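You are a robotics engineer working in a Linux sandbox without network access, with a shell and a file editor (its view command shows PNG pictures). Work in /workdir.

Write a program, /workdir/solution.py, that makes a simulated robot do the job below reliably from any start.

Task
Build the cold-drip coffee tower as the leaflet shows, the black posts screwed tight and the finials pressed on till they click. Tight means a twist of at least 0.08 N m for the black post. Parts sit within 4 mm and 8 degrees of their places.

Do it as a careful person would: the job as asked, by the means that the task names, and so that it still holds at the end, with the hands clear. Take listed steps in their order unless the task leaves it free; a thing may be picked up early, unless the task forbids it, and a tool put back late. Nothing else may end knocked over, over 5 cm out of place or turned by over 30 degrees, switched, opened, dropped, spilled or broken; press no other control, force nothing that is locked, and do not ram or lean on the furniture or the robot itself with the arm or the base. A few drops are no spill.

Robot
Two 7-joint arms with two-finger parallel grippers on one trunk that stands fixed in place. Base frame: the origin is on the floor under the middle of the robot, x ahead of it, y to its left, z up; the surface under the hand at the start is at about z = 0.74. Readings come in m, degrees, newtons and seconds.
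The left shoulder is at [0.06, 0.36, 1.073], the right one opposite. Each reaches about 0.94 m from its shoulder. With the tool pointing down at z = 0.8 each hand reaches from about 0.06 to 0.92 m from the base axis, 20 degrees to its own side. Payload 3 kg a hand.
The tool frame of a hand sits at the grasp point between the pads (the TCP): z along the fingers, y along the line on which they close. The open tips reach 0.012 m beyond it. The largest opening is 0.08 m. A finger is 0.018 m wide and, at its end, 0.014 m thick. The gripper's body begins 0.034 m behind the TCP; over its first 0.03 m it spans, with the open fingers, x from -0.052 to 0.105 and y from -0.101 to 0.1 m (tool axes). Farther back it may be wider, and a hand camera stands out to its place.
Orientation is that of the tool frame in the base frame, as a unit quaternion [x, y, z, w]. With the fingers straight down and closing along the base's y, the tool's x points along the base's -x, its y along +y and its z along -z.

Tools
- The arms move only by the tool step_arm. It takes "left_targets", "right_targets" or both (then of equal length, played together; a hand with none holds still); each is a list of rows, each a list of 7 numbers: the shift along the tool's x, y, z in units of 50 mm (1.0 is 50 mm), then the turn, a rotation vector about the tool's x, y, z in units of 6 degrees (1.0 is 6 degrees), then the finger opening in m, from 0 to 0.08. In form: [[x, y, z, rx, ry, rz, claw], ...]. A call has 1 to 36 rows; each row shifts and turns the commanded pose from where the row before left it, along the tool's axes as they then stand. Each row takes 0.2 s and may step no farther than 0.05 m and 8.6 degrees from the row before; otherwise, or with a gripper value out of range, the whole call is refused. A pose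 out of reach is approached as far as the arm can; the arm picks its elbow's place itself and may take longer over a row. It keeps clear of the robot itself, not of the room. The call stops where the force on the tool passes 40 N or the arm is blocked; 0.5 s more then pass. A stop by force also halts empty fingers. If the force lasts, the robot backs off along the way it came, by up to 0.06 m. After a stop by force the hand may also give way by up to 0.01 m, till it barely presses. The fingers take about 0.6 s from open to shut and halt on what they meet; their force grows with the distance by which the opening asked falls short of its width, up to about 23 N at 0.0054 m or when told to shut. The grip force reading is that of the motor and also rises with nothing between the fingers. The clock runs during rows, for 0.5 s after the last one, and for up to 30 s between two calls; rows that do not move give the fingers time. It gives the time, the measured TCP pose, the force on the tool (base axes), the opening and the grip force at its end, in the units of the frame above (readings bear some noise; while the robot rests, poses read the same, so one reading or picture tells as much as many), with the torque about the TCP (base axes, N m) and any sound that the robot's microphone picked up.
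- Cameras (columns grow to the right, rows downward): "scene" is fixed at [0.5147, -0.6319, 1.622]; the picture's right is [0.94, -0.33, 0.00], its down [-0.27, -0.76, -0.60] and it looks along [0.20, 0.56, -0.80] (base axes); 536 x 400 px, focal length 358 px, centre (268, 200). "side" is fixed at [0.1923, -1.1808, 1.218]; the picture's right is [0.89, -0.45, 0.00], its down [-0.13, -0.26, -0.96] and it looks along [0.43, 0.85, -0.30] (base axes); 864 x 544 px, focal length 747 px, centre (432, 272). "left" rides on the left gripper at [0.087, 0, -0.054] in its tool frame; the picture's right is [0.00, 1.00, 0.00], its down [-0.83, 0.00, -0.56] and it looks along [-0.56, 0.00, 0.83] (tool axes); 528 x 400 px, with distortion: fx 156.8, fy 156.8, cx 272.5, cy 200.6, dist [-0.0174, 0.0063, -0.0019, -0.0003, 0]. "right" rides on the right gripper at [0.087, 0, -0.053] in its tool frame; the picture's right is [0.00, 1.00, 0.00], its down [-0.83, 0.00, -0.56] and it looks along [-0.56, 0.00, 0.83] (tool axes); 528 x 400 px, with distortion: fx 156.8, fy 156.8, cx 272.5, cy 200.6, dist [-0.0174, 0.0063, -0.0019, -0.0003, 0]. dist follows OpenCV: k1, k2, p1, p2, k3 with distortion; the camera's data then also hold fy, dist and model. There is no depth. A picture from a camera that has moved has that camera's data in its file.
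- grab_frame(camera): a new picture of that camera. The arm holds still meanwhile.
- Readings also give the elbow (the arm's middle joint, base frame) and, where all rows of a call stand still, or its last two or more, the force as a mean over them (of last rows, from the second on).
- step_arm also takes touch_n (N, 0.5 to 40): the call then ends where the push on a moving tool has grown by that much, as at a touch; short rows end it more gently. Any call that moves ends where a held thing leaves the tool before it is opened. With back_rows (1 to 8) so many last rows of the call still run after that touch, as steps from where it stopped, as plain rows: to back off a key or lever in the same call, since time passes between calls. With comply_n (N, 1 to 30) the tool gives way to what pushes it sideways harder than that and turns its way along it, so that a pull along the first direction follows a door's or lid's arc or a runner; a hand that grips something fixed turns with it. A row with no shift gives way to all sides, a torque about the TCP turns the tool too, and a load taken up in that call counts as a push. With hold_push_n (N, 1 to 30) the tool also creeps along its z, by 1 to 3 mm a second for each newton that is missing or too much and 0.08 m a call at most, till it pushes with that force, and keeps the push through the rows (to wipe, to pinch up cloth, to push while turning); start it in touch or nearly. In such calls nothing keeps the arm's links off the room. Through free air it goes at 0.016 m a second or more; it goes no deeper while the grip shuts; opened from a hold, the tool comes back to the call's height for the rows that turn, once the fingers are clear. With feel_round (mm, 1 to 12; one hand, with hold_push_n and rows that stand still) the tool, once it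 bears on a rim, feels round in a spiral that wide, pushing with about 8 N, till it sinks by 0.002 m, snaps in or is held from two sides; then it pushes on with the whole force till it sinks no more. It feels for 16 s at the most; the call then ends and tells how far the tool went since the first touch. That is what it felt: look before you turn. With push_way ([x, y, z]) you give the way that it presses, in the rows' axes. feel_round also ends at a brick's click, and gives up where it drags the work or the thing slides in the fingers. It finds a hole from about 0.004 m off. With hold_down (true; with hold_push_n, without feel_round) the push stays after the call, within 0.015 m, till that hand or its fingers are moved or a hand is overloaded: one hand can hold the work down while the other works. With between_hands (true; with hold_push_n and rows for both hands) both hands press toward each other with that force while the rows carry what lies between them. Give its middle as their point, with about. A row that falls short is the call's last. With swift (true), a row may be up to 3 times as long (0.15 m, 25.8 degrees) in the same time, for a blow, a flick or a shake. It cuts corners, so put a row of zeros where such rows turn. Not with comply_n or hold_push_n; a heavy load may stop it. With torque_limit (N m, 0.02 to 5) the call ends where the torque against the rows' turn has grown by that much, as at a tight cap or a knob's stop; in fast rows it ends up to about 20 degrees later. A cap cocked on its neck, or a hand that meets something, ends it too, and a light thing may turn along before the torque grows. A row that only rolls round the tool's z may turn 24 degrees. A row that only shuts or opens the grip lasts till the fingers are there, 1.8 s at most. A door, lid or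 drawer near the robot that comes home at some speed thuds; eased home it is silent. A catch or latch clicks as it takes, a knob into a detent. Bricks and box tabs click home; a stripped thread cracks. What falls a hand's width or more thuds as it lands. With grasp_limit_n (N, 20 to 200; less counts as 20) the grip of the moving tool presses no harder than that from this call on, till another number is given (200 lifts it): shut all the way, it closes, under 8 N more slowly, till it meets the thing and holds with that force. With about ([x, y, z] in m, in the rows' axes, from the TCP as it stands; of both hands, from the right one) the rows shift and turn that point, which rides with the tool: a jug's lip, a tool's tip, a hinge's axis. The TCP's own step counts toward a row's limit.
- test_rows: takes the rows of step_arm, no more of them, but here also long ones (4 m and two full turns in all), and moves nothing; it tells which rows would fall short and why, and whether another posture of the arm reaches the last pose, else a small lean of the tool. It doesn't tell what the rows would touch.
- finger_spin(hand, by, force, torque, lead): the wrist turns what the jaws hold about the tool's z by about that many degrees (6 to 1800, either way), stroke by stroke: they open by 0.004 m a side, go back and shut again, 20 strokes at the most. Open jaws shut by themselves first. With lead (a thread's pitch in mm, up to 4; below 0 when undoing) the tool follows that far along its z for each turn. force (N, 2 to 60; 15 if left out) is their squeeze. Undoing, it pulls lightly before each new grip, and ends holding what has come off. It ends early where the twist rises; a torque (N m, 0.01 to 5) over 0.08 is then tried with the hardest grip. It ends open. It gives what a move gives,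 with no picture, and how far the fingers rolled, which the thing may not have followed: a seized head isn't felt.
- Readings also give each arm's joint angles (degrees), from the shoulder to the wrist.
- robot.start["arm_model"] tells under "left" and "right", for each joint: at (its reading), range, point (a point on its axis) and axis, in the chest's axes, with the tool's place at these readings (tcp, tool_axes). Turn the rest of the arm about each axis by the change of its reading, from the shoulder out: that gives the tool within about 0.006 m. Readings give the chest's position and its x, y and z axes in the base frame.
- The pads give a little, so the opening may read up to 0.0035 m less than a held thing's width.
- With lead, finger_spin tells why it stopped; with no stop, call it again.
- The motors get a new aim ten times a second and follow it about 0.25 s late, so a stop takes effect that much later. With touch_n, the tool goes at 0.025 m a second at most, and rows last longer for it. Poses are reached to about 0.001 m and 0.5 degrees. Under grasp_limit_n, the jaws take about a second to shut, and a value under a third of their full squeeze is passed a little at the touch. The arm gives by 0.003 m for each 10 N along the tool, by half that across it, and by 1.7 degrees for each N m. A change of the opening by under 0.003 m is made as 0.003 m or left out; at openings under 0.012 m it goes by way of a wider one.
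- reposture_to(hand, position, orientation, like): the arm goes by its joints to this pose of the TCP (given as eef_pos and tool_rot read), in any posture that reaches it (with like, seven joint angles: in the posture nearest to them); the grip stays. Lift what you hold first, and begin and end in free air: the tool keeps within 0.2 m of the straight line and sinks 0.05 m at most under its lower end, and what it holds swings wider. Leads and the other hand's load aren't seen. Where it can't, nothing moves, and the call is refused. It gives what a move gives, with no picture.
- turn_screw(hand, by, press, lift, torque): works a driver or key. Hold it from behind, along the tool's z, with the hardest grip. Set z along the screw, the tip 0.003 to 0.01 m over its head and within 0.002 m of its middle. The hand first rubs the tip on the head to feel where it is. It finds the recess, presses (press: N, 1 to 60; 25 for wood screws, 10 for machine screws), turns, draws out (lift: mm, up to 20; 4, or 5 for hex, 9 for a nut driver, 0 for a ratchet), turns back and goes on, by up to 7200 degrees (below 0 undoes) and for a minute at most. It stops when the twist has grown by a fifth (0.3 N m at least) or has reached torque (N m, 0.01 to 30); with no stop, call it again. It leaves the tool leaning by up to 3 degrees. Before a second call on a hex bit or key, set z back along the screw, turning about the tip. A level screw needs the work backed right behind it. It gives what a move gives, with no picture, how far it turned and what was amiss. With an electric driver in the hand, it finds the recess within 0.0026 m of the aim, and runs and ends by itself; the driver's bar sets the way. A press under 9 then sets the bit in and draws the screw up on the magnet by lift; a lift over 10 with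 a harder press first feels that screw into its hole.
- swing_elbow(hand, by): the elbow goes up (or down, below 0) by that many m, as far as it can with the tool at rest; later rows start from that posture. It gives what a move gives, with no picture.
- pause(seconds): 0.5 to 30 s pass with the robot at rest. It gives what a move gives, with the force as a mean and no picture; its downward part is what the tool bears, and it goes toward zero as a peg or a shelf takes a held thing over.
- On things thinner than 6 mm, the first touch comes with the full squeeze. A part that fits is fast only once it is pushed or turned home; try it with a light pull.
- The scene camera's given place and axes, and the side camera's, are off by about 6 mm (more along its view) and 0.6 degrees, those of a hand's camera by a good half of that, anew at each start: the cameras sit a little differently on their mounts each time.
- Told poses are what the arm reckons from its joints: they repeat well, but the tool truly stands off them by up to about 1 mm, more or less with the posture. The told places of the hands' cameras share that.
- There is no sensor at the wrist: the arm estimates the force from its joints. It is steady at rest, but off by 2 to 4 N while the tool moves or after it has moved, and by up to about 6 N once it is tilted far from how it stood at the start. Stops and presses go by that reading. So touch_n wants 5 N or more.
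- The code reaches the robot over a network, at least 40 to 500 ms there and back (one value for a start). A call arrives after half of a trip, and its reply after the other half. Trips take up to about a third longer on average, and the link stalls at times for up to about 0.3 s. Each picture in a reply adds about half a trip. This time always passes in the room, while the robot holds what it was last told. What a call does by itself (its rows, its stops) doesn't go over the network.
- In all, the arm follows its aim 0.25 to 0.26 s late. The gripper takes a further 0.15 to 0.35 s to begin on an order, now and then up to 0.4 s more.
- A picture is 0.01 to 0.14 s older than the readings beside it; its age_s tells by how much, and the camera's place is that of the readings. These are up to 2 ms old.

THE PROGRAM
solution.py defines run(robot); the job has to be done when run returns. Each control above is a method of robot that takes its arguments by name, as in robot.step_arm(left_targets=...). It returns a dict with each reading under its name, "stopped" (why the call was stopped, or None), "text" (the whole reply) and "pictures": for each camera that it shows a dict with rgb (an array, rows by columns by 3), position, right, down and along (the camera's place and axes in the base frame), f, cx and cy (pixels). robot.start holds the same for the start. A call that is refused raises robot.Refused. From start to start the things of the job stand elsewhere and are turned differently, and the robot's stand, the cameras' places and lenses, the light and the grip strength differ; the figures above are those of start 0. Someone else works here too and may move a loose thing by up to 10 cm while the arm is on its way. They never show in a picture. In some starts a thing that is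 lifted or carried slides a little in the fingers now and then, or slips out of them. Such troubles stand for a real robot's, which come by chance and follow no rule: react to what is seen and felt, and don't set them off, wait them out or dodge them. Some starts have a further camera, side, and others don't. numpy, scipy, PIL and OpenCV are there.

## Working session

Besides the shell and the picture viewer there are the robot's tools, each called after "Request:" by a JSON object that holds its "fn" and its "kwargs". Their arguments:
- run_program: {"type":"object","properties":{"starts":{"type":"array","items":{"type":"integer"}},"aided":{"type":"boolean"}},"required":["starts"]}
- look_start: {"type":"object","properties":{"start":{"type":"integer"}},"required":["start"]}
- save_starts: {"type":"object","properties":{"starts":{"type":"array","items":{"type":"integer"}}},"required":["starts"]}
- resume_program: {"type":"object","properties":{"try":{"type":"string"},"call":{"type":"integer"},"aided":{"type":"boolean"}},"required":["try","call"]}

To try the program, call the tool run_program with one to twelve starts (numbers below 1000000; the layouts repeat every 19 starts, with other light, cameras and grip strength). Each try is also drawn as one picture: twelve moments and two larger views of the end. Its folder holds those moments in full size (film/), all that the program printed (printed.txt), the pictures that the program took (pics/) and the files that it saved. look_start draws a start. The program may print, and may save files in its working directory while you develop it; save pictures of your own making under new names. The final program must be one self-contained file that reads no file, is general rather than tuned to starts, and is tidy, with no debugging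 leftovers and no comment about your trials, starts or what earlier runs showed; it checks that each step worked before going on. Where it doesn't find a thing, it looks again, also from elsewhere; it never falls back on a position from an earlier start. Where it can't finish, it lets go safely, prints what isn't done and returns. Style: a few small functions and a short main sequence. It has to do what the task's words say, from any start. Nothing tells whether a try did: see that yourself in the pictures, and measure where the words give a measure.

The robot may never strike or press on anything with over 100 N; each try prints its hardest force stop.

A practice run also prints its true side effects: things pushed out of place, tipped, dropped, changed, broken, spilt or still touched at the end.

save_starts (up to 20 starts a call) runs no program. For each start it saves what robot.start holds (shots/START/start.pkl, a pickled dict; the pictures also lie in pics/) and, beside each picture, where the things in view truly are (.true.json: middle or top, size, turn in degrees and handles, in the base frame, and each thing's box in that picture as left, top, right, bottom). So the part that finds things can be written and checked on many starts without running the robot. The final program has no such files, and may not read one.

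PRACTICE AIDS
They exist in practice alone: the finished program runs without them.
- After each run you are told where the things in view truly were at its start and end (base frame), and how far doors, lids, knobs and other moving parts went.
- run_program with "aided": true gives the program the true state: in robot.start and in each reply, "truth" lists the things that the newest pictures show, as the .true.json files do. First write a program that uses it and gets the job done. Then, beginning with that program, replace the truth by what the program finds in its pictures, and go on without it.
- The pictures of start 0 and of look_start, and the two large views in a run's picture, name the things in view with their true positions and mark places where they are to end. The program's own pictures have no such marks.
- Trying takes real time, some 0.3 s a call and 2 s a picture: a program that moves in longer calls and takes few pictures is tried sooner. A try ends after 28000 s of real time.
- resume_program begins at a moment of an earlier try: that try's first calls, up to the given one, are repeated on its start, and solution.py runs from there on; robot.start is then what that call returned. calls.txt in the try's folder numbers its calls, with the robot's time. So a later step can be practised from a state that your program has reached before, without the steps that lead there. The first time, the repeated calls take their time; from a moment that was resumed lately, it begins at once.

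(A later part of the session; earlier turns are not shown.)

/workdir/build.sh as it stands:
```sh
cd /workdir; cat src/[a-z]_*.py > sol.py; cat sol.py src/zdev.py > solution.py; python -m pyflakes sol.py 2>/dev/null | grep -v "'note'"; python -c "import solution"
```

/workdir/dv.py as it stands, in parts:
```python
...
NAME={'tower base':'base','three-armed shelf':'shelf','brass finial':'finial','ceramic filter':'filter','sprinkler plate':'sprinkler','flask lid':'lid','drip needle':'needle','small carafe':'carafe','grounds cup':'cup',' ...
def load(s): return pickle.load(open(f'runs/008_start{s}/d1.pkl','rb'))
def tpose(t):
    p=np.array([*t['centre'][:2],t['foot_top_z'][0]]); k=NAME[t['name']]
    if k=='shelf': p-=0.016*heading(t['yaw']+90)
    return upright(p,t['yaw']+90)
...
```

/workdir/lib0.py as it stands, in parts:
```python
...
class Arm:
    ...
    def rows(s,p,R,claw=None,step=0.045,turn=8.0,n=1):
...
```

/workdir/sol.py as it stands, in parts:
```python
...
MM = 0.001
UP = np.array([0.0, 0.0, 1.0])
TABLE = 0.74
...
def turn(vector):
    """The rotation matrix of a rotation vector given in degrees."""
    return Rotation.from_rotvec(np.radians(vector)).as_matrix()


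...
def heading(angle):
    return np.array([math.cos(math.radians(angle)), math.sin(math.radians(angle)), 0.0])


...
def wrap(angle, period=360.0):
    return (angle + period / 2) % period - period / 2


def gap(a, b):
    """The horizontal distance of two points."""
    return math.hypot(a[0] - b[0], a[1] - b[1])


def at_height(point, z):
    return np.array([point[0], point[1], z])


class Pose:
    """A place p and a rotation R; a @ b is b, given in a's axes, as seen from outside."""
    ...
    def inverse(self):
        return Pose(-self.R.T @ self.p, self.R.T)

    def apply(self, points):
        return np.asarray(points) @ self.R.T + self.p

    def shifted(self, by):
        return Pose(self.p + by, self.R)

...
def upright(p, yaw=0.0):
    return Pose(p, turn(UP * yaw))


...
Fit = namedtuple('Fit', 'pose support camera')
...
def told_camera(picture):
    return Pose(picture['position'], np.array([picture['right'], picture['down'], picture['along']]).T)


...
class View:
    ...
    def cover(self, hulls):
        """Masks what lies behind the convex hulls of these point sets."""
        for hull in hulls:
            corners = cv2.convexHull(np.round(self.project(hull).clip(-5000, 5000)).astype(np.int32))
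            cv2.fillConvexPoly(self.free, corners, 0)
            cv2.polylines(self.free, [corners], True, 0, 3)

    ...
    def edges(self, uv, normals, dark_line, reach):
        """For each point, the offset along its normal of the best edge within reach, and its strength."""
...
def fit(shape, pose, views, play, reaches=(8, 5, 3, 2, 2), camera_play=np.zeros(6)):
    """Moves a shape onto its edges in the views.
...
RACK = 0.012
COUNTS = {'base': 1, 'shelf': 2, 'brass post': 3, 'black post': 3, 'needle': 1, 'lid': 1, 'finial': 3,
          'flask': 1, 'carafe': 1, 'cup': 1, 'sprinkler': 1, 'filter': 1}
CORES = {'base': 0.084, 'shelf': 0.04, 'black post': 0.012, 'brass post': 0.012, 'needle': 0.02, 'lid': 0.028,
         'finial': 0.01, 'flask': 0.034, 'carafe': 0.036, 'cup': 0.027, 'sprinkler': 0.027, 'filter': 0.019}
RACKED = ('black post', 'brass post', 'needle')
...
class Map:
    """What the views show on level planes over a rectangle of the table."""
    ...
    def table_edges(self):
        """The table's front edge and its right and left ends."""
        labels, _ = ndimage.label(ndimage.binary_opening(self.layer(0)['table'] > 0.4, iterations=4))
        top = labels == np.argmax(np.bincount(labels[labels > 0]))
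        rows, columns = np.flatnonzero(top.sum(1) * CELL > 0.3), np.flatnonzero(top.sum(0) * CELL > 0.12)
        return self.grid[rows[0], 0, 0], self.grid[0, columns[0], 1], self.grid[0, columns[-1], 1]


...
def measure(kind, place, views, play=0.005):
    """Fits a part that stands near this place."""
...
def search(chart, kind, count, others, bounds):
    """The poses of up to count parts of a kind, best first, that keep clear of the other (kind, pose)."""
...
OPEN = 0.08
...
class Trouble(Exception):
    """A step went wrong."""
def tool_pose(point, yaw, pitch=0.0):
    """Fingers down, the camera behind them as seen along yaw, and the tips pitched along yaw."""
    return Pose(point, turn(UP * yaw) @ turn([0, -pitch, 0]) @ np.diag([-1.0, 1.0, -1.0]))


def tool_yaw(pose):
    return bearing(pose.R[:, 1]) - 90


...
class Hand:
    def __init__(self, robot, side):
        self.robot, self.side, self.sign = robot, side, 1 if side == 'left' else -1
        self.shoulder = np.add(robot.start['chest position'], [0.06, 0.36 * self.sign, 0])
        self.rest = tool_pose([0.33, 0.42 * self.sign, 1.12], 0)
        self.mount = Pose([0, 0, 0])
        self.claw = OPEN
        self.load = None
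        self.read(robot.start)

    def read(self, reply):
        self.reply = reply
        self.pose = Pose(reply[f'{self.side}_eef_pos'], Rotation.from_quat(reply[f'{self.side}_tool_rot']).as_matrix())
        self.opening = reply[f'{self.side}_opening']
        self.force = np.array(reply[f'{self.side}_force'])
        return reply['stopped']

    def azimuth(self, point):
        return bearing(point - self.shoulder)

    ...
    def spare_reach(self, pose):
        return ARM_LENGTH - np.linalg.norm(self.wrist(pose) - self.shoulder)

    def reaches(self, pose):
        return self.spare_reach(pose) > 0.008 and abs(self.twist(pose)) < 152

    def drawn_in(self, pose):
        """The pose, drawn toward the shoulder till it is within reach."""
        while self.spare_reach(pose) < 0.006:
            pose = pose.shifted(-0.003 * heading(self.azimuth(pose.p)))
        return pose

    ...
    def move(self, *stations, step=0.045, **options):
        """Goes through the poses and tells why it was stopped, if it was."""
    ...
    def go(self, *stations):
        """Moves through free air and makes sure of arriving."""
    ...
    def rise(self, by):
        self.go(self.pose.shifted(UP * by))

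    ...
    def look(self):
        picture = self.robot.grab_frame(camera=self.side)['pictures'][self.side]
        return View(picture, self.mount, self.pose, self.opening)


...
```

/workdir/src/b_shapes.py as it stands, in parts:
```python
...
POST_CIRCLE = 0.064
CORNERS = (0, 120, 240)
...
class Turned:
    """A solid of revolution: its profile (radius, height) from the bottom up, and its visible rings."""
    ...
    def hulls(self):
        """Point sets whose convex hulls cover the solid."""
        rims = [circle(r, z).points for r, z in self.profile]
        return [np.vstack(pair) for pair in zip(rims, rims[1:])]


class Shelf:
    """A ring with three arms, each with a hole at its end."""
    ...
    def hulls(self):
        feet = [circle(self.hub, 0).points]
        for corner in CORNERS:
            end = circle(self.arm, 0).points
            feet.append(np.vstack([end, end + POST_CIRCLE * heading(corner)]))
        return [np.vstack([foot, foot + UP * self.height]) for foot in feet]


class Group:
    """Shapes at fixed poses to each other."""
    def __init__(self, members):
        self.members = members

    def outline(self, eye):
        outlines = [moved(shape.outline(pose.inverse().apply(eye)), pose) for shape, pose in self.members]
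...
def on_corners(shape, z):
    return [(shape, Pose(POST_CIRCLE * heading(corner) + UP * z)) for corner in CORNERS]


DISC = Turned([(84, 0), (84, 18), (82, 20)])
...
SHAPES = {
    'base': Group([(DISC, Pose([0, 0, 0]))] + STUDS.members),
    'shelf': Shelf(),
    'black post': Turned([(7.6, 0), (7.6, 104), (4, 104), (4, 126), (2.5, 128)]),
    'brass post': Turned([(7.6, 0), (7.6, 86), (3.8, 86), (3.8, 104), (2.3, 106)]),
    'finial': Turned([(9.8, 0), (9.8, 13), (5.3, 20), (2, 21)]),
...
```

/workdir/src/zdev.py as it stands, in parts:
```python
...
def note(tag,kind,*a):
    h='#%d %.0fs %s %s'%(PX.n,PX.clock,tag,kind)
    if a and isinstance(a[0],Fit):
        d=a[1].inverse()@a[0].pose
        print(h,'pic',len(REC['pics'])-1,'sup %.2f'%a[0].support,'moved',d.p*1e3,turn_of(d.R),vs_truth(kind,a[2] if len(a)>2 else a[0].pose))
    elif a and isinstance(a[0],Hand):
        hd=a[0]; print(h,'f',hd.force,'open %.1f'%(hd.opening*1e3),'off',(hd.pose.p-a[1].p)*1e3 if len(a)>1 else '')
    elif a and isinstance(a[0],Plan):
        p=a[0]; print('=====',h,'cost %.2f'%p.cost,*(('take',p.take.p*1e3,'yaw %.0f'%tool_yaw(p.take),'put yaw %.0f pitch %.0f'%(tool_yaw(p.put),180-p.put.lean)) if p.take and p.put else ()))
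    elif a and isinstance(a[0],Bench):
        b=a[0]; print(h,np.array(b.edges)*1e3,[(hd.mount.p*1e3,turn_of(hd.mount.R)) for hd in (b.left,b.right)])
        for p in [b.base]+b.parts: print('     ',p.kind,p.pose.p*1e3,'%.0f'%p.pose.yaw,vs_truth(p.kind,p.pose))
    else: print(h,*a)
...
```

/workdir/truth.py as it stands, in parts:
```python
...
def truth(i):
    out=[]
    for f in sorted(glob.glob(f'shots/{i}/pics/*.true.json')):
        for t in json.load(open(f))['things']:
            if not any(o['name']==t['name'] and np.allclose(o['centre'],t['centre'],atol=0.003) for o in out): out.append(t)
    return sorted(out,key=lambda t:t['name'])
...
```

```bash
cd /workdir && python - <<'E'
s=open('src/b_shapes.py').read()
i=s.index("    'black post': Turned")
s=s[:i]+"""    'black post': Turned([(7.9, 0), (7.9, 104), (4.1, 104), (4.1, 126.7), (2.8, 128)]),
    'brass post': Turned([(7.9, 0), (7.9, 86), (4, 86), (4, 104.8), (2.8, 106)]),
    'finial': Turned([(9.7, 0), (9.7, 16), (5, 20), (2, 21)]),
    'filter': Turned([(20, 0), (20, 6), (2.4, 6), (2.4, 37.5), (6, 37.5), (6, 49)]),
    'sprinkler': Turned([(24.5, 0), (24.5, 6), (28.6, 6), (28.6, 15)], rings=[(23.8, 15)]),
    'lid': Turned([(21, 0), (21, 6), (28, 6), (28, 15), (27, 16)], rings=[(4.5, 15)]),
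    'needle': Turned([(1, 0), (3.8, 12), (3.8, 107), (9, 107), (9, 123)]),
    'carafe': Turned([(38, 0), (38, 54), (24, 70), (24, 88)], rings=[(22.8, 88.7), (37.2, 53.7)], glass=True),
    'cup': Turned([(24.2, 0), (24.2, 14), (29, 14), (29, 60)], rings=[(27.8, 60.6)], glass=True),
    'flask': Turned([(24.2, 0), (24.2, 14), (36, 14), (36, 71), (26, 80), (26, 96)],
                    rings=[(24.8, 96.7), (35, 71.2)], glass=True),
}
"""
s=s.replace('''        self.members = members
''','''        self.members = members
        self.height = max(pose.p[2] + shape.height for shape, pose in members)
''')
open('src/b_shapes.py','w').write(s)

s=open('src/e_hand.py').read()
s=s.replace("""        self.load = None
        self.read""","""        self.load = None
        self.heard = ''
        self.read""").replace("""        self.force = np.array(reply[f'{self.side}_force'])
""","""        self.force = np.array(reply[f'{self.side}_force'])
        self.heard += str(reply.get('heard', ''))
""")
open('src/e_hand.py','w').write(s)
E
cat > src/f_plan.py <<'E'


# ---------------------------------------------------------------- planning grips and ways

# height: of the TCP over the part's underside; width: the opening that holds it;
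# entry: how far over its seat the part first meets the tower; rest: how far over it it comes to rest.
Grip = namedtuple('Grip', 'height width entry rest', defaults=[0.0])
GRIPS = {
    'base': Grip(0.035, 0.0055, 0.0),
    'black post': Grip(0.100, 0.0151, 0.012, 0.004),
    'carafe': Grip(0.090, 0.0475, 0.004),
    'shelf': Grip(0.0135, 0.0155, 0.024),
    'cup': Grip(0.052, 0.0576, 0.014),
    'filter': Grip(0.051, 0.0119, 0.057),
    'sprinkler': Grip(0.019, 0.0562, 0.006),
    'brass post': Grip(0.080, 0.0151, 0.014),
    'finial': Grip(0.016, 0.0187, 0.009, 0.001),
    'flask': Grip(0.094, 0.0515, 0.014),
    'lid': Grip(0.019, 0.0536, 0.006),
    'needle': Grip(0.1205, 0.0173, 0.107),
}
THREEFOLD = ('base', 'shelf')
UPRIGHT_ONLY = ('black post', 'shelf', 'filter', 'carafe')
PITCHES = (0, -10, -20, -30, -40)
FAIR = 5.0
Plan = namedtuple('Plan', 'cost hand take put')
Room = namedtuple('Room', 'columns back left')


@dataclass(eq=False)
class Part:
    kind: str
    pose: Pose


def columns_of(kind, pose):
    """Upright cylinders (x, y, radius, top) that enclose a part."""
    if kind in THREEFOLD:
        hub, end = ((0.084, 0.020), (0.003, 0.032)) if kind == 'base' else ((0.042, 0.010), (0.015, 0.010))
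        return [(*pose.p[:2], hub[0], pose.p[2] + hub[1])] + [
            (*pose.apply(POST_CIRCLE * heading(corner))[:2], end[0], pose.p[2] + end[1]) for corner in CORNERS]
    return [(*pose.p[:2], radius, pose.p[2] + z) for radius, z in SHAPES[kind].profile[1:]]


def box_points(xs, ys, z):
    return [(x, y, z) for x in np.linspace(*xs, 2 + int((xs[1] - xs[0]) / 0.008))
            for y in np.linspace(*ys, 2 + int((ys[1] - ys[0]) / 0.008))]


PALM = np.array(box_points((-0.052, 0.020), (-0.101, 0.101), -0.034)
                + box_points((0.028, 0.036), (-0.101, 0.101), -0.043)
                + box_points((0.044, 0.105), (-0.022, 0.022), -0.034)
                + [(x, y, -0.09) for x in (-0.052, 0.036) for y in np.linspace(-0.104, 0.104, 21)])


def clearance(hand, pose, room, opening=None):
    """How near the palm and forearm, and with an opening the fingers, come to anything."""
    fingers = [] if opening is None else [
        (x, side * (opening / 2 + y), z) for x in (-0.01, 0, 0.01) for side in (-1, 1)
        for z, thick in ((0.012, 0.014), (-0.02, 0.02)) for y in (0, thick)]
    wrist = hand.wrist(pose)
    links = [pose.apply([0, 0, -z]) for z in (0.13, 0.17, 0.21)]
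    links += [wrist + share * (hand.shoulder + UP * 0.1 - wrist) for share in np.linspace(0, 0.6, 10)]
    points = np.vstack([pose.apply(np.vstack([PALM, *fingers])), links])
    radii = np.r_[np.zeros(len(PALM) + len(fingers)), [0.06] * 3, [0.075] * 10]
    columns = room.columns[room.columns[:, 3] > points[:, 2].min() - 0.05]
    aside = np.hypot(points[:, :1] - columns[:, 0], points[:, 1:2] - columns[:, 1]) - columns[:, 2]
    above = points[:, 2:] - columns[:, 3]
    things = np.where((aside > 0) & (above > 0), np.hypot(aside, above), np.maximum(aside, above)).min(1, initial=1)
    walls = np.minimum(0.88 * (room.back - points[:, 0]) + 0.47 * (points[:, 2] - TABLE), room.left - points[:, 1])
    return min(np.min(things - radii), np.min(walls - radii) / 8 + 0.012, points[:len(PALM), 2].min() - TABLE)


def holds(kind, pitch):
    """The part's possible poses in the tool's axes."""
    point, yaws = UP * GRIPS[kind].height, [0]
    if kind == 'shelf':
        point, yaws = point - heading(0) * (Shelf.hub + Shelf.bore) / 2, [90, -90]
    return [tool_pose(point, yaw, pitch).inverse() for yaw in yaws]


def best_pose(hand, kind, pose, held, lift, room, opening=None):
    """The cost and the tool pose of the best way to hold a part at this pose."""
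    options = [(np.inf, None)]
    for yaw in CORNERS if kind == 'shelf' else range(0, 360, 10):
        tool = pose @ upright([0, 0, 0], yaw) @ held.inverse()
        if hand.reaches(tool) and hand.reaches(tool.shifted(UP * lift)):
            free = clearance(hand, tool, room, opening)
            cost = max(0, 0.02 - free) * 50 + max(0, 0.004 - free) * 2500 + abs(hand.twist(tool)) / 900
            options.append((cost + max(0, 0.04 - hand.spare_reach(tool)) * 5, tool))
    return min(options, key=lambda option: option[0])


def plan_carry(hand, part, target, room, entry=0.0, pitches=PITCHES):
    """The cheapest way for this hand to take the part and to set it down at the target."""
    best = Plan(np.inf, hand, None, None)
    for pitch in pitches:
        for held in holds(part.kind, pitch):
            if best.cost > abs(pitch) / 12:
                taking, take = best_pose(hand, part.kind, part.pose, held, 0.03, room, GRIPS[part.kind].width + 0.018)
                putting, put = best_pose(hand, part.kind, target, held, entry + 0.012, room)
                best = min(best, Plan(taking + putting + abs(pitch) / 12, hand, take, put), key=lambda plan: plan.cost)
    return best


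def travel_height(start, end, columns, hang):
    """A height of the TCP at which the hand, with a load that hangs this far, clears all on its way."""
    aside = distances(columns, start, end) - columns[:, 2]
    needs = np.where(aside < 0.11, columns[:, 3] + hang, np.where(aside < 0.15, columns[:, 3] - 0.02, 0))
    return max(needs.max(), TABLE + hang) + 0.015


def distances(points, start, end):
    """The horizontal distances of points from the stretch between start and end."""
    way, offsets = (end - start)[:2], points[:, :2] - start[:2]
    share = np.clip(offsets @ way / (way @ way + 1e-12), 0, 1)
    return np.linalg.norm(offsets - np.outer(share, way), axis=1)


def grid_around(point, reach, step):
    """Places on the table around a point, the nearest first."""
    span = np.arange(-reach, reach + step / 2, step)
    return sorted((np.array([point[0] + x, point[1] + y, TABLE]) for x in span for y in span),
                  key=lambda place: gap(place, point))
E
cat > src/g_job.py <<'E'


# ---------------------------------------------------------------- the bench

def seats(kind, z, corners=False):
    return [(kind, pose) for _, pose in on_corners(None, z * MM)] if corners else [(kind, Pose(UP * z * MM))]


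STEPS = (seats('black post', 20, True) + seats('carafe', 20) + seats('shelf', 124) + seats('cup', 120)
         + seats('filter', 123) + seats('sprinkler', 174) + seats('brass post', 134, True) + seats('shelf', 220)
         + seats('finial', 231, True) + seats('flask', 216) + seats('lid', 306) + seats('needle', 215))
LEFT_HANDED = ('black post', 'brass post', 'shelf')


class Bench:
    """The two hands, the parts on the table and the tower."""

    def __init__(self, robot):
        self.robot = robot
        self.left, self.right = Hand(robot, 'left'), Hand(robot, 'right')
        self.parts, self.built, self.holders = [], [], []
        self.base = self.edges = self.walls = None

    def hand_for(self, kind):
        return self.left if kind in LEFT_HANDED else self.right

    def of_kind(self, kind):
        return [part for part in self.parts if part.kind == kind]

    def tower(self):
        return Group(SHAPES['base'].members + [(SHAPES[kind], seat) for kind, seat in self.built])

    def room(self, without=(), built=None):
        things = [(part.kind, part.pose) for part in self.parts + [self.base] if part not in without]
        things += [(kind, self.base.pose @ seat) for kind, seat in (self.built if built is None else built)]
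        return Room(np.array([column for thing in things for column in columns_of(*thing)] + self.holders), *self.walls)


def park(bench, hand):
    if gap(hand.pose.p, hand.rest.p) > 0.01:
        travel(bench, hand, hand.rest)


def travel(bench, hand, goal):
    """Goes up, across and down to the goal, with the other hand out of the way."""
    if goal is not hand.rest:
        park(bench, bench.left if hand is bench.right else bench.right)
    hang = 0.015 if hand.load is None else GRIPS[hand.load.kind].height
    height = travel_height(hand.pose.p, goal.p, bench.room().columns, hang) if bench.base else 1.0
    up, over = (hand.drawn_in(Pose(at_height(pose.p, max(height, pose.p[2])), pose.R)) for pose in (hand.pose, goal))
    hand.go(*[up] * (height > hand.pose.p[2] + 0.002), *[over] * (height > goal.p[2] + 0.002), goal)


# ---------------------------------------------------------------- finding the parts

def calibrate(bench, hand, kind, pose):
    """Finds how the hand's camera sits on its mount, from looks at one part from several sides."""
    views = []
    for twist, z in ((120, 1.0), (120, 0.91), (40, 0.91), (-40, 0.91), (-120, 0.91)):
        high = hand.drawn_in(tool_pose(at_height(pose.p, 1.0), hand.azimuth(pose.p) + (twist - 45) * hand.sign))
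        hand.go(Pose(at_height(high.p, z), high.R)) if views else travel(bench, hand, high)
        views.append(hand.look())
    pose = measure(kind, pose.p, views, 0.01).pose
    result = fit(SHAPES[kind], pose, views, [0.005, 0.005, 0.0003, 0, 0, 3], (8, 6, 4, 3, 2, 2, 2),
                 [0.003, 0.003, 0.004, 0.5, 0.5, 0.5])
    if result.support < 0.5:
        raise Trouble(f'the {hand.side} camera does not show the {kind} clearly')
    hand.mount = hand.mount @ result.camera
    return views


def survey(bench):
    """Looks the table over, calibrates the hand cameras on the way and finds the parts."""
    everything, low, high = [], (0.3, -0.8), (1.04, 0.62)
    for hand, kind, stations in (
            (bench.right, 'base', ((0.53, -0.52, 0), (0.76, -0.52, 60), (0.76, -0.3, 120), (0.53, -0.3, 0),
                                   (0.53, -0.08, 0), (0.74, -0.08, 120))),
            (bench.left, 'shelf', ((0.53, 0.36, 0), (0.76, 0.38, -90), (0.76, 0.14, -120), (0.53, 0.12, 0)))):
        views = []
        for x, y, yaw in stations:
            travel(bench, hand, tool_pose([x, y, 1.0], yaw))
            views.append(hand.look())
        chart = Map(views, low, high)
        bench.edges = bench.edges or chart.table_edges()
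        found = search(chart, kind, 1, [], bench.edges)
        if not found:
            raise Trouble(f'no {kind} is to be seen')
        views += calibrate(bench, hand, kind, found[0])
        for view in views:
            view.camera = told_camera(view.picture) @ hand.mount
        everything += views
    chart = Map(everything, low, high)
    for kind, count in COUNTS.items():
        others = [(part.kind, part.pose) for part in bench.parts]
        bench.parts += [Part(kind, pose) for pose in search(chart, kind, count, others, bench.edges)]
    bench.base = bench.parts.pop(0)
    bench.holders = [(*part.pose.p[:2], 0.035, TABLE + RACK) for part in bench.parts if part.kind in RACKED]
    bench.walls = bench.edges[0] + 0.45, max(part.pose.p[1] for part in bench.parts) + 0.11


def find_again(bench, kind, near):
    """Looks all round a place for a part that is missing."""
    hand = min(bench.left, bench.right, key=lambda hand: gap(hand.shoulder, near))
    views = []
    for twist in (-110, 0, 110):
        goal = tool_pose(at_height(near, 0.95), hand.azimuth(near) + (twist - 45) * hand.sign)
        height = max(0.95, travel_height(near, near, bench.room().columns, 0.015))
        travel(bench, hand, hand.drawn_in(Pose(at_height(near, height), goal.R)))
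        views.append(hand.look())
    others = [(part.kind, part.pose) for part in bench.parts + [bench.base]]
    found = search(Map(views, near - 0.25, near + 0.25), kind, 1, others, bench.edges)
    note('again', kind, [pose.p for pose in found])
    if not found:
        raise Lost(f'the {kind} is not to be found')
    bench.parts.append(Part(kind, found[0]))


class Lost(Exception):
    """The job cannot go on."""


class Missing(Trouble):
    def __init__(self, kind, near, what):
        super().__init__(f'the {kind} {what}')
        self.kind, self.near = kind, near


# ---------------------------------------------------------------- taking and setting down

def take(bench, part, plan):
    """Looks at a part from close by and grips it."""
    hand, shape, grip = plan.hand, SHAPES[part.kind], GRIPS[part.kind]
    tool_on_part = part.pose.inverse() @ plan.take
    hand.claw = OPEN
    travel(bench, hand, hand.drawn_in(plan.take.shifted(UP * (shape.height - grip.height + 0.035))))
    result = fit(shape, part.pose, [hand.look()], [0.005, 0.005, 0, 0, 0, 3 * (part.kind in THREEFOLD)])
    note('take', part.kind, result, part.pose)
    if result.support < 0.3:
        bench.parts.remove(part)
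        raise Missing(part.kind, part.pose.p, 'is not where it was')
    part.pose = result.pose
    tool = part.pose @ tool_on_part
    hand.claw = min(OPEN, grip.width + (0.012 if part.kind == 'base' else 0.018))
    hand.go(tool.shifted(UP * (shape.height - grip.height + 0.017)))
    if hand.move(tool, step=0.005, touch_n=10):
        raise Trouble(f'the fingers met something at the {part.kind}')
    hand.grip(0)
    if abs(hand.opening - grip.width) > 0.003:
        raise Trouble(f'the {part.kind} is not between the fingers')
    hand.load = Part(part.kind, hand.pose.inverse() @ part.pose)


def carry(bench, part, plan, lift):
    """Takes a part to a little over where the plan puts it, and measures how it sits in the hand."""
    hand = plan.hand
    take(bench, part, plan)
    bench.parts.remove(part)
    hand.move(hand.pose.shifted(UP * 0.03), step=0.015)
    travel(bench, hand, hand.drawn_in(plan.put.shifted(UP * lift + 0.012 * heading(tool_yaw(plan.put)))))
    view = hand.look()
    if hand.opening < GRIPS[part.kind].width - 0.004:
        hand.load = None
        raise Missing(part.kind, hand.pose.p, 'has slipped out of the fingers')
    along_fingers = upright(hand.pose.p, tool_yaw(hand.pose))
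    inside = along_fingers.inverse() @ hand.pose @ hand.load.pose
    result = fit(Group([(SHAPES[part.kind], inside)]), along_fingers, [view],
                 [0.002, 0.002, 0.001, 0.3, 1, 2 * (part.kind == 'shelf')])
    held = result.pose @ inside
    note('held', part.kind, result, along_fingers, held)
    hand.load.pose = hand.pose.inverse() @ held
    view.cover([held.apply(hull) for hull in SHAPES[part.kind].hulls()])
    return view


def tool_for(hand, target):
    """The tool pose nearest to the present one that sets the held part upright at the target."""
    held = hand.pose @ hand.load.pose
    spin = wrap(held.yaw - target.yaw, 120) if hand.load.kind == 'shelf' else 0
    return upright(target.p, held.yaw - spin) @ hand.load.pose.inverse()


def lower(hand, tool, entry):
    """Feels its way down from entry over the tool pose, and tells how far over it the hand stopped."""
    hand.go(tool.shifted(UP * (entry + 0.004)))
    hand.move(tool.shifted(-UP * 0.004), step=0.0025, touch_n=8)
    return hand.pose.p[2] - tool.p[2]


def let_go(hand):
    kind, hand.load = hand.load.kind, None
    hand.grip(GRIPS[kind].width + (0.005 if kind == 'filter' else 0.012))
    hand.rise(SHAPES[kind].height - GRIPS[kind].height + 0.035)


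def move_aside(bench, part, keep_clear=()):
    """Sets a part down on a free spot from which its hand can take it straight from above."""
    hand, radius = bench.hand_for(part.kind), SHAPES[part.kind].radius
    room = bench.room([part])
    plans = []
    for spot in grid_around(part.pose.p, 0.3, 0.02):
        free = np.min(np.hypot(*(room.columns[:, :2] - spot[:2]).T) - room.columns[:, 2]) - radius
        if (free > 0.035 and bench.edges[0] + radius + 0.02 < spot[0] < bench.edges[0] + 0.38
                and spot[1] > bench.edges[1] + 0.08 and 0.35 < gap(spot, hand.shoulder) < 0.75
                and distances(bench.base.pose.p[None], hand.shoulder, spot)[0] > 0.19
                and all(distances(spot[None], *way)[0] > 0.11 + radius and gap(spot, way[1]) > 0.19 for way in keep_clear)
                and all(gap(spot, plan.put.p) > 0.04 for plan, _ in plans)):
            target = Pose(spot, part.pose.R)
            plan = min((plan_carry(mover, part, target, room) for mover in (bench.left, bench.right)),
                       key=lambda plan: plan.cost)
            if plan.put is None:
                break
            plans.append((plan._replace(cost=plan.cost + gap(spot, part.pose.p) + max(0, 0.07 - free) * 10), target))
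            if len(plans) == 8:
                break
    if not plans:
        raise Lost(f'there is no way to move the {part.kind}')
    plan, target = min(plans, key=lambda entry: entry[0].cost)
    note('aside', part.kind, plan)
    carry(bench, part, plan, 0.02)
    height = lower(plan.hand, tool_for(plan.hand, target), 0.004)
    note('down', part.kind, plan.hand, height)
    part.pose = upright(target.p, (plan.hand.pose @ plan.hand.load.pose).yaw * (part.kind == 'shelf'))
    bench.parts.append(part)
    let_go(plan.hand)


# ---------------------------------------------------------------- making room

def within_reach(bench, pose, margin):
    """Whether the left hand can screw on all posts, and the right hand fill the tower, at this pose."""
    studs = [pose.apply(POST_CIRCLE * heading(corner)) for corner in CORNERS]
    return (max(gap(stud, bench.left.shoulder) for stud in studs) < 0.795 - margin
            and gap(pose.p, bench.right.shoulder) < 0.78 - margin)


def in_the_way(bench, site, margin=0.015):
    return [part for part in bench.parts
            if any(distances(np.array([column]), bench.base.pose.p, site)[0] < DISC.radius + column[2] + margin
                   for column in columns_of(part.kind, part.pose) + [(*part.pose.p[:2], 0.03, 0)] * (part.kind in RACKED))]


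def choose_site(bench):
    """The nearest place for the base within both hands' reach, with the fewest things in the way."""
    sites = []
    for site in grid_around(bench.base.pose.p, 0.24, 0.01):
        if (0.66 < gap(site, bench.left.shoulder) < 0.725 and gap(site, bench.right.shoulder) < 0.76
                and site[0] > bench.edges[0] + 0.11):
            blocking = in_the_way(bench, site)
            near = [part for part in bench.parts if gap(part.pose.p, site) < 0.15]
            sites.append((gap(site, bench.base.pose.p) + 0.01 * len(near)
                          + sum(9 if part.kind in RACKED else 0.04 for part in blocking), site))
    return min(sites, key=lambda entry: entry[0])[1]


def slide_base(bench, site):
    """Draws the base to the site by the stud that leads the way."""
    base = bench.base
    shift = site - base.pose.p
    stud = max((base.pose.apply(POST_CIRCLE * heading(corner)) for corner in CORNERS), key=lambda stud: stud @ shift)
    room, plans = bench.room([base]), []
    for hand, yaw in itertools.product((bench.left, bench.right), range(0, 360, 15)):
        ends = [tool_pose(stud + UP * GRIPS['base'].height + way, yaw) for way in (0, shift)]
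        if all(hand.reaches(end) for end in ends):
            free = min(clearance(hand, ends[0].shifted(share * shift), room) for share in (0, 0.25, 0.5, 0.75, 1))
            plans.append(Plan(max(0, 0.02 - free) * 100 + abs(hand.twist(ends[0])) / 900, hand, *ends))
    if not plans:
        raise Lost('the base is out of reach')
    plan = min(plans, key=lambda plan: plan.cost)
    note('slide', 'base', plan)
    take(bench, base, plan)
    plan.hand.move(plan.hand.pose.shifted(shift), step=0.005, touch_n=20)
    note('slid', 'base', plan.hand, 0)
    base.pose = plan.hand.pose @ plan.hand.load.pose
    let_go(plan.hand)
    plan.hand.claw = OPEN
    views = []
    for _ in range(2):
        travel(bench, plan.hand, plan.hand.drawn_in(tool_pose(
            at_height(base.pose.p, 0.9), plan.hand.azimuth(base.pose.p) - 90 * len(views) * plan.hand.sign)))
        views.append(plan.hand.look())
    result = fit(SHAPES['base'], search(Map(views, site - 0.2, site + 0.2), 'base', 1, [], bench.edges)[0], views,
                 [0.003, 0.003, 0, 0, 0, 3])
    note('after', 'base', result, base.pose)
    base.pose = result.pose


def bring_base_near(bench):
    for _ in range(8):
        if within_reach(bench, bench.base.pose, 0):
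            return
        site = choose_site(bench)
        blocking = in_the_way(bench, site)
        if blocking:
            move_aside(bench, max(blocking, key=lambda part: SHAPES[part.kind].height), [(bench.base.pose.p, site)])
        else:
            slide_base(bench, site)
    raise Lost('the base does not get within reach')


def plan_step(bench, part, number, without=()):
    kind, seat = STEPS[number]
    room = bench.room([part, *without], STEPS[:number])
    return plan_carry(bench.hand_for(kind), part, bench.base.pose @ seat, room, GRIPS[kind].entry,
                      [0] if kind in UPRIGHT_ONLY else PITCHES[:3])


def tidy_up(bench):
    """Moves the parts that will be out of reach, or too near to the tower, when their turn comes."""
    for part in sorted(bench.parts, key=lambda part: -SHAPES[part.kind].height):
        number = max(number for number, (kind, _) in enumerate(STEPS) if kind == part.kind)
        earlier = [other for other in bench.parts if other.kind in dict(STEPS[:number])]
        if part.kind not in RACKED and plan_step(bench, part, number, earlier).cost > FAIR:
            move_aside(bench, part)


# ---------------------------------------------------------------- building

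SEARCH = np.array([(0, 0), (-1.8, 0), (1.8, 0), (0, 1.8), (0, -1.8), (-3.5, 0), (3.5, 0)]) * MM


def follow_tower(bench, view):
    result = fit(bench.tower(), bench.base.pose, [view], [0.004, 0.004, 0, 0, 0, 3])
    note('tower', 'base', result, bench.base.pose)
    bench.base.pose = result.pose


def seat_part(hand, target):
    """Lowers the held part onto its seat, trying a little to each side where it catches."""
    grip = GRIPS[hand.load.kind]
    tool = tool_for(hand, target)
    for x, y in SEARCH:
        height = lower(hand, tool.shifted(turn(UP * tool_yaw(tool)) @ [x, y, 0]), grip.entry)
        note('down', hand.load.kind, hand, height)
        if height < (grip.rest + grip.entry) / 2 and height < grip.rest + 0.004:
            return
        hand.move(Pose(at_height(hand.pose.p, tool.p[2] + grip.entry + 0.004), tool.R), step=0.005)
    raise Lost(f'the {hand.load.kind} does not go into its place')


def screw_tight(bench, hand):
    for _ in range(4):
        if hand.read(bench.robot.finger_spin(hand=hand.side, by=1800, force=20, torque=0.12, lead=1)):
            return
    raise Lost('the black post does not get tight')


def press_finial(hand, top):
    """Presses with the shut fingertips till the finial clicks."""
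    tool = Pose(top - 0.012 * hand.pose.R[:, 2], hand.pose.R)
    hand.grip(0)
    for force in (24, 30, 36):
        hand.go(tool.shifted(UP * 0.006))
        hand.move(tool.shifted(-UP * 0.012), step=0.001, touch_n=force)
        note('pressed', hand.heard, hand, hand.pose.p[2] - tool.p[2])
        if 'snap' in hand.heard:
            return hand.go(tool.shifted(UP * 0.025))
    raise Lost('the finial does not click')


def install(bench, number):
    kind, seat = STEPS[number]
    plan, part = min(((plan_step(bench, part, number), part) for part in bench.of_kind(kind)),
                     key=lambda entry: entry[0].cost)
    note('plan', kind, plan)
    if plan.cost > FAIR and kind not in RACKED:
        move_aside(bench, part)
        plan = plan_step(bench, part, number)
        note('plan', kind, plan)
    hand = plan.hand
    follow_tower(bench, carry(bench, part, plan, GRIPS[kind].entry + 0.012))
    hand.heard = ''
    seat_part(hand, bench.base.pose @ seat)
    if kind == 'black post':
        screw_tight(bench, hand)
    top = (hand.pose @ hand.load.pose).apply(UP * SHAPES[kind].height)
    let_go(hand)
    bench.built.append((kind, seat))
    if kind == 'finial':
        press_finial(hand, top)
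    hand.grip(OPEN)
    follow_tower(bench, hand.look())


def persist(bench, action, *arguments):
    for _ in range(3):
        try:
            return action(bench, *arguments)
        except Missing as trouble:
            print(trouble)
            for hand in (bench.left, bench.right):
                hand.claw = OPEN
            find_again(bench, trouble.kind, trouble.near)
    raise Lost('too many tries')


def run(robot):
    bench = Bench(robot)
    survey(bench)
    note('survey', '', bench)
    persist(bench, bring_base_near)
    persist(bench, tidy_up)
    for number in range(len(STEPS)):
        persist(bench, install, number)
    for hand in (bench.left, bench.right):
        park(bench, hand)
E
python - <<'E'
s=open('/workdir/src/zdev.py').read()
s=s.replace("""'off',(hd.pose.p-a[1].p)*1e3 if len(a)>1 else '')""","""'height %.1f'%(a[1]*1e3))""")
s=s.replace("'cost %.2f'%p.cost,","'cost %.2f'%p.cost,p.hand.side,").replace("'put yaw %.0f pitch %.0f'%(tool_yaw(p.put),180-p.put.lean))","'put',p.put.p*1e3,'yaw %.0f pitch %.0f'%(wrap(tool_yaw(p.put)),180-p.put.lean))")
s=s.replace("print(h,np.array(b.edges)*1e3,","REC['states']['survey']=dict(edges=b.edges,parts=[(p.kind,p.pose.p,p.pose.R) for p in [b.base]+b.parts]); print(h,np.array(b.edges)*1e3,")
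open('/workdir/src/zdev.py','w').write(s)
E
sh build.sh
cat > fake.py <<'E'
# kinematic dry run of the planner on known layouts, no pictures
import sol, sys, pickle, time
from dv import *
from truth import truth
np.set_printoptions(precision=0,suppress=True)
class Fake:
    Refused=ValueError
    def __init__(s,start):
        s.start=dict(start); s.rep=dict(start); s.t=0
    def step_arm(s,touch_n=None,**kw):
        (k,rows),=kw.items(); side=k.split('_')[0]; assert 1<=len(rows)<=36
        P=Pose(s.rep[side+'_eef_pos'],Rotation.from_quat(s.rep[side+'_tool_rot']).as_matrix())
        for r in rows:
            assert np.linalg.norm(r[:3])<=1 and np.linalg.norm(r[3:6])*6<=8.6,r
            P=P@Pose(np.array(r[:3])*.05,turn(np.array(r[3:6])*6)); s.check(side,P,r[6])
        s.t+=.2*len(rows)+.8
        s.rep=dict(s.rep,**{side+'_eef_pos':P.p,side+'_tool_rot':Rotation.from_matrix(P.R).as_quat(),side+'_opening':rows[-1][6]})
        return s.rep
    def check(s,side,P,op):
        h=getattr(s.b,side); c=clearance(h,P,s.b.room([s.cur])._replace(back=9,left=9))
        if h.spare_reach(P)<0.002 or abs(h.twist(P))>160 or c<0.003: s.bad.add('%s:reach%.0f,tw%.0f,clear%.0f'%(s.cur.kind if s.cur else '',min(0,h.spare_reach(P)*1e3-2),abs(h.twist(P))>160,min(3,c*1e3)))
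def take(bench,part,plan):
    h=plan.hand; F=bench.robot; sol.travel(bench,h,h.drawn_in(plan.take.shifted(UP*(SHAPES[part.kind].height-GRIPS[part.kind].height+.035)))); F.cur=part; h.go(plan.take); h.load=Part(part.kind,h.pose.inverse()@part.pose)
def carry(bench,part,plan,lift):
    h=plan.hand; take(bench,part,plan); bench.parts.remove(part); h.rise(.03); sol.travel(bench,h,h.drawn_in(plan.put.shifted(UP*lift+0.012*heading(tool_yaw(plan.put)))))
def lower(h,tool,e): h.go(tool); return 0
_slide=sol.slide_base
def note(tag,kind,*a):
    if a and isinstance(a[0],Plan):
        p=a[0]
        if tag!='plan' or p.cost>2.2: LOG.append('%s %s %.1f%s'%(tag,kind,p.cost,(' p%.0f'%(180-p.put.lean) if p.put else '')+(' %s%.0fmm'%(p.hand.side[0],gap(p.put.p,p.take.p)*1e3) if tag!='plan' else '')))
sol.take=take; sol.carry=carry; sol.lower=lower; sol.note=note; sol.follow_tower=lambda *a:0; sol.screw_tight=lambda *a:0; sol.press_finial=lambda *a:0; Hand.look=lambda s:0
sol.Map=lambda *a:0; sol.search=lambda *a:[B.base.pose]; sol.fit=lambda sh,p,*a:Fit(p,1,None)
FRONT={0:.48,1:.49,2:.49,3:.39,4:.44,5:.38,6:.48,10:.49,11:.49,13:.38}
import os
def layout(i,rng):
    T=truth(i); parts=[Part(NAME[t['name']],tpose(t) if NAME[t['name']] in THREEFOLD else Pose(tpose(t).p)) for t in T]
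    bl=sorted([p for p in parts if p.kind=='black post'],key=lambda p:p.pose.p[0]); parts.append(Part('black post',Pose(2*bl[1].pose.p-bl[0].pose.p)))
    front=FRONT.get(i,min(p.pose.p[0] for p in parts)-.04)
    while sum(p.kind=='finial' for p in parts)<3:
        q=np.array([front+rng.uniform(.05,.38),rng.uniform(-.55,-.05),.74])
        if all(gap(q,p.pose.p)>CORES[p.kind]+.05+.04*(p.kind=='shelf') for p in parts): parts.append(Part('finial',Pose(q)))
    return parts,front
if __name__=='__main__':
  for i in map(int,sys.argv[1:]):
    rng=np.random.default_rng(i); LOG=[]; t0=time.time()
    parts,front=layout(i%19,rng)
    F=Fake(pickle.load(open(f'shots/{i%19}/start.pkl','rb'))); B=F.b=Bench(F); F.cur=None; F.bad=set()
    B.base=[p for p in parts if p.kind=='base'][0]; B.parts=[p for p in parts if p is not B.base]; B.edges=(front,min(p.pose.p[1] for p in parts)-.1,.6)
    B.holders=[(*p.pose.p[:2],.035,.752) for p in B.parts if p.kind in RACKED]; B.walls=front+.45,max(p.pose.p[1] for p in parts)+.11
    try:
        sol.bring_base_near(B); sol.tidy_up(B)
        for n in range(len(STEPS)): sol.install(B,n)
    except Exception as e:
        import traceback; LOG.append('EXC %r %s'%(e,traceback.format_exc().split('\n')[-4:-2]))
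    print(i,'%.0fs cpu%.0f'%(F.t,time.time()-t0),'; '.join(LOG),sorted(F.bad) or '',flush=True)
E
(python fake.py 0 1 2 3 4 5 6 7 8 9 > /tmp/a 2>&1 & python fake.py 10 11 12 13 14 15 16 17 18 > /tmp/b 2>&1; wait; cat /tmp/a /tmp/b | cut -c1-600)
```

```text
0 0s cpu0 slide base 0.0 p0 r81mm; EXC TypeError("can't multiply sequence by non-int of type 'numpy.bool'") ['    hand.go(*[up] * (height > hand.pose.p[2] + 0.002), *[over] * (height > goal.p[2] + 0.002), goal)', '             ~~~~~^~~~~~~~~~~~~~~~~~~~~~~~~~~~~~~~~~~'] 
1 0s cpu0 EXC Lost('there is no way to move the carafe') ['  File "/workdir/sol.py", line 976, in move_aside', "    raise Lost(f'there is no way to move the {part.kind}')"] 
2 0s cpu0 slide base 0.0 p0 r10mm; EXC TypeError("can't multiply sequence by non-int of type 'numpy.bool'") ['    hand.go(*[up] * (height > hand.pose.p[2] + 0.002), *[over] * (height > goal.p[2] + 0.002), goal)', '             ~~~~~^~~~~~~~~~~~~~~~~~~~~~~~~~~~~~~~~~~'] 
3 0s cpu1 EXC TypeError("can't multiply sequence by non-int of type 'numpy.bool'") ['    hand.go(*[up] * (height > hand.pose.p[2] + 0.002), *[over] * (height > goal.p[2] + 0.002), goal)', '             ~~~~~^~~~~~~~~~~~~~~~~~~~~~~~~~~~~~~~~~~'] 
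4 0s cpu0 slide base 0.0 p0 r58mm; EXC TypeError("can't multiply sequence by non-int of type 'numpy.bool'") ['    hand.go(*[up] * (height > hand.pose.p[2] + 0.002), *[over] * (height > goal.p[2] + 0.002), goal)', '             ~~~~~^~~~~~~~~~~~~~~~~~~~~~~~~~~~~~~~~~~'] 
5 0s cpu0 slide base 0.0 p0 r36mm; EXC TypeError("can't multiply sequence by non-int of type 'numpy.bool'") ['    hand.go(*[up] * (height > hand.pose.p[2] + 0.002), *[over] * (height > goal.p[2] + 0.002), goal)', '             ~~~~~^~~~~~~~~~~~~~~~~~~~~~~~~~~~~~~~~~~'] 
6 0s cpu1 aside sprinkler 0.3 p0 r126mm; EXC TypeError("can't multiply sequence by non-int of type 'numpy.bool'") ['    hand.go(*[up] * (height > hand.pose.p[2] + 0.002), *[over] * (height > goal.p[2] + 0.002), goal)', '             ~~~~~^~~~~~~~~~~~~~~~~~~~~~~~~~~~~~~~~~~'] 
7 0s cpu0 slide base 0.0 p0 l28mm; EXC TypeError("can't multiply sequence by non-int of type 'numpy.bool'") ['    hand.go(*[up] * (height > hand.pose.p[2] + 0.002), *[over] * (height > goal.p[2] + 0.002), goal)', '             ~~~~~^~~~~~~~~~~~~~~~~~~~~~~~~~~~~~~~~~~'] 
8 0s cpu2 aside finial 26.8 p20 r301mm; EXC TypeError("can't multiply sequence by non-int of type 'numpy.bool'") ['    hand.go(*[up] * (height > hand.pose.p[2] + 0.002), *[over] * (height > goal.p[2] + 0.002), goal)', '             ~~~~~^~~~~~~~~~~~~~~~~~~~~~~~~~~~~~~~~~~'] 
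9 0s cpu1 aside finial 2.0 p10 r333mm; EXC TypeError("can't multiply sequence by non-int of type 'numpy.bool'") ['    hand.go(*[up] * (height > hand.pose.p[2] + 0.002), *[over] * (height > goal.p[2] + 0.002), goal)', '             ~~~~~^~~~~~~~~~~~~~~~~~~~~~~~~~~~~~~~~~~'] 
10 0s cpu0 slide base 0.0 p0 r85mm; EXC TypeError("can't multiply sequence by non-int of type 'numpy.bool'") ['    hand.go(*[up] * (height > hand.pose.p[2] + 0.002), *[over] * (height > goal.p[2] + 0.002), goal)', '             ~~~~~^~~~~~~~~~~~~~~~~~~~~~~~~~~~~~~~~~~'] 
11 0s cpu1 aside cup 0.4 p0 r272mm; EXC TypeError("can't multiply sequence by non-int of type 'numpy.bool'") ['    hand.go(*[up] * (height > hand.pose.p[2] + 0.002), *[over] * (height > goal.p[2] + 0.002), goal)', '             ~~~~~^~~~~~~~~~~~~~~~~~~~~~~~~~~~~~~~~~~'] 
12 0s cpu0 EXC TypeError("can't multiply sequence by non-int of type 'numpy.bool'") ['    hand.go(*[up] * (height > hand.pose.p[2] + 0.002), *[over] * (height > goal.p[2] + 0.002), goal)', '             ~~~~~^~~~~~~~~~~~~~~~~~~~~~~~~~~~~~~~~~~'] 
13 0s cpu0 EXC TypeError("can't multiply sequence by non-int of type 'numpy.bool'") ['    hand.go(*[up] * (height > hand.pose.p[2] + 0.002), *[over] * (height > goal.p[2] + 0.002), goal)', '             ~~~~~^~~~~~~~~~~~~~~~~~~~~~~~~~~~~~~~~~~'] 
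14 0s cpu0 slide base 0.0 p0 l22mm; EXC TypeError("can't multiply sequence by non-int of type 'numpy.bool'") ['    hand.go(*[up] * (height > hand.pose.p[2] + 0.002), *[over] * (height > goal.p[2] + 0.002), goal)', '             ~~~~~^~~~~~~~~~~~~~~~~~~~~~~~~~~~~~~~~~~'] 
15 0s cpu0 EXC TypeError("can't multiply sequence by non-int of type 'numpy.bool'") ['    hand.go(*[up] * (height > hand.pose.p[2] + 0.002), *[over] * (height > goal.p[2] + 0.002), goal)', '             ~~~~~^~~~~~~~~~~~~~~~~~~~~~~~~~~~~~~~~~~'] 
16 0s cpu1 aside filter 1.5 p10 r85mm; EXC TypeError("can't multiply sequence by non-int of type 'numpy.bool'") ['    hand.go(*[up] * (height > hand.pose.p[2] + 0.002), *[over] * (height > goal.p[2] + 0.002), goal)', '             ~~~~~^~~~~~~~~~~~~~~~~~~~~~~~~~~~~~~~~~~'] 
17 0s cpu0 slide base 0.0 p0 r36mm; EXC TypeError("can't multiply sequence by non-int of type 'numpy.bool'") ['    hand.go(*[up] * (height > hand.pose.p[2] + 0.002), *[over] * (height > goal.p[2] + 0.002), goal)', '             ~~~~~^~~~~~~~~~~~~~~~~~~~~~~~~~~~~~~~~~~'] 
18 0s cpu0 EXC Lost('there is no way to move the shelf') ['  File "/workdir/sol.py", line 976, in move_aside', "    raise Lost(f'there is no way to move the {part.kind}')"] 
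```

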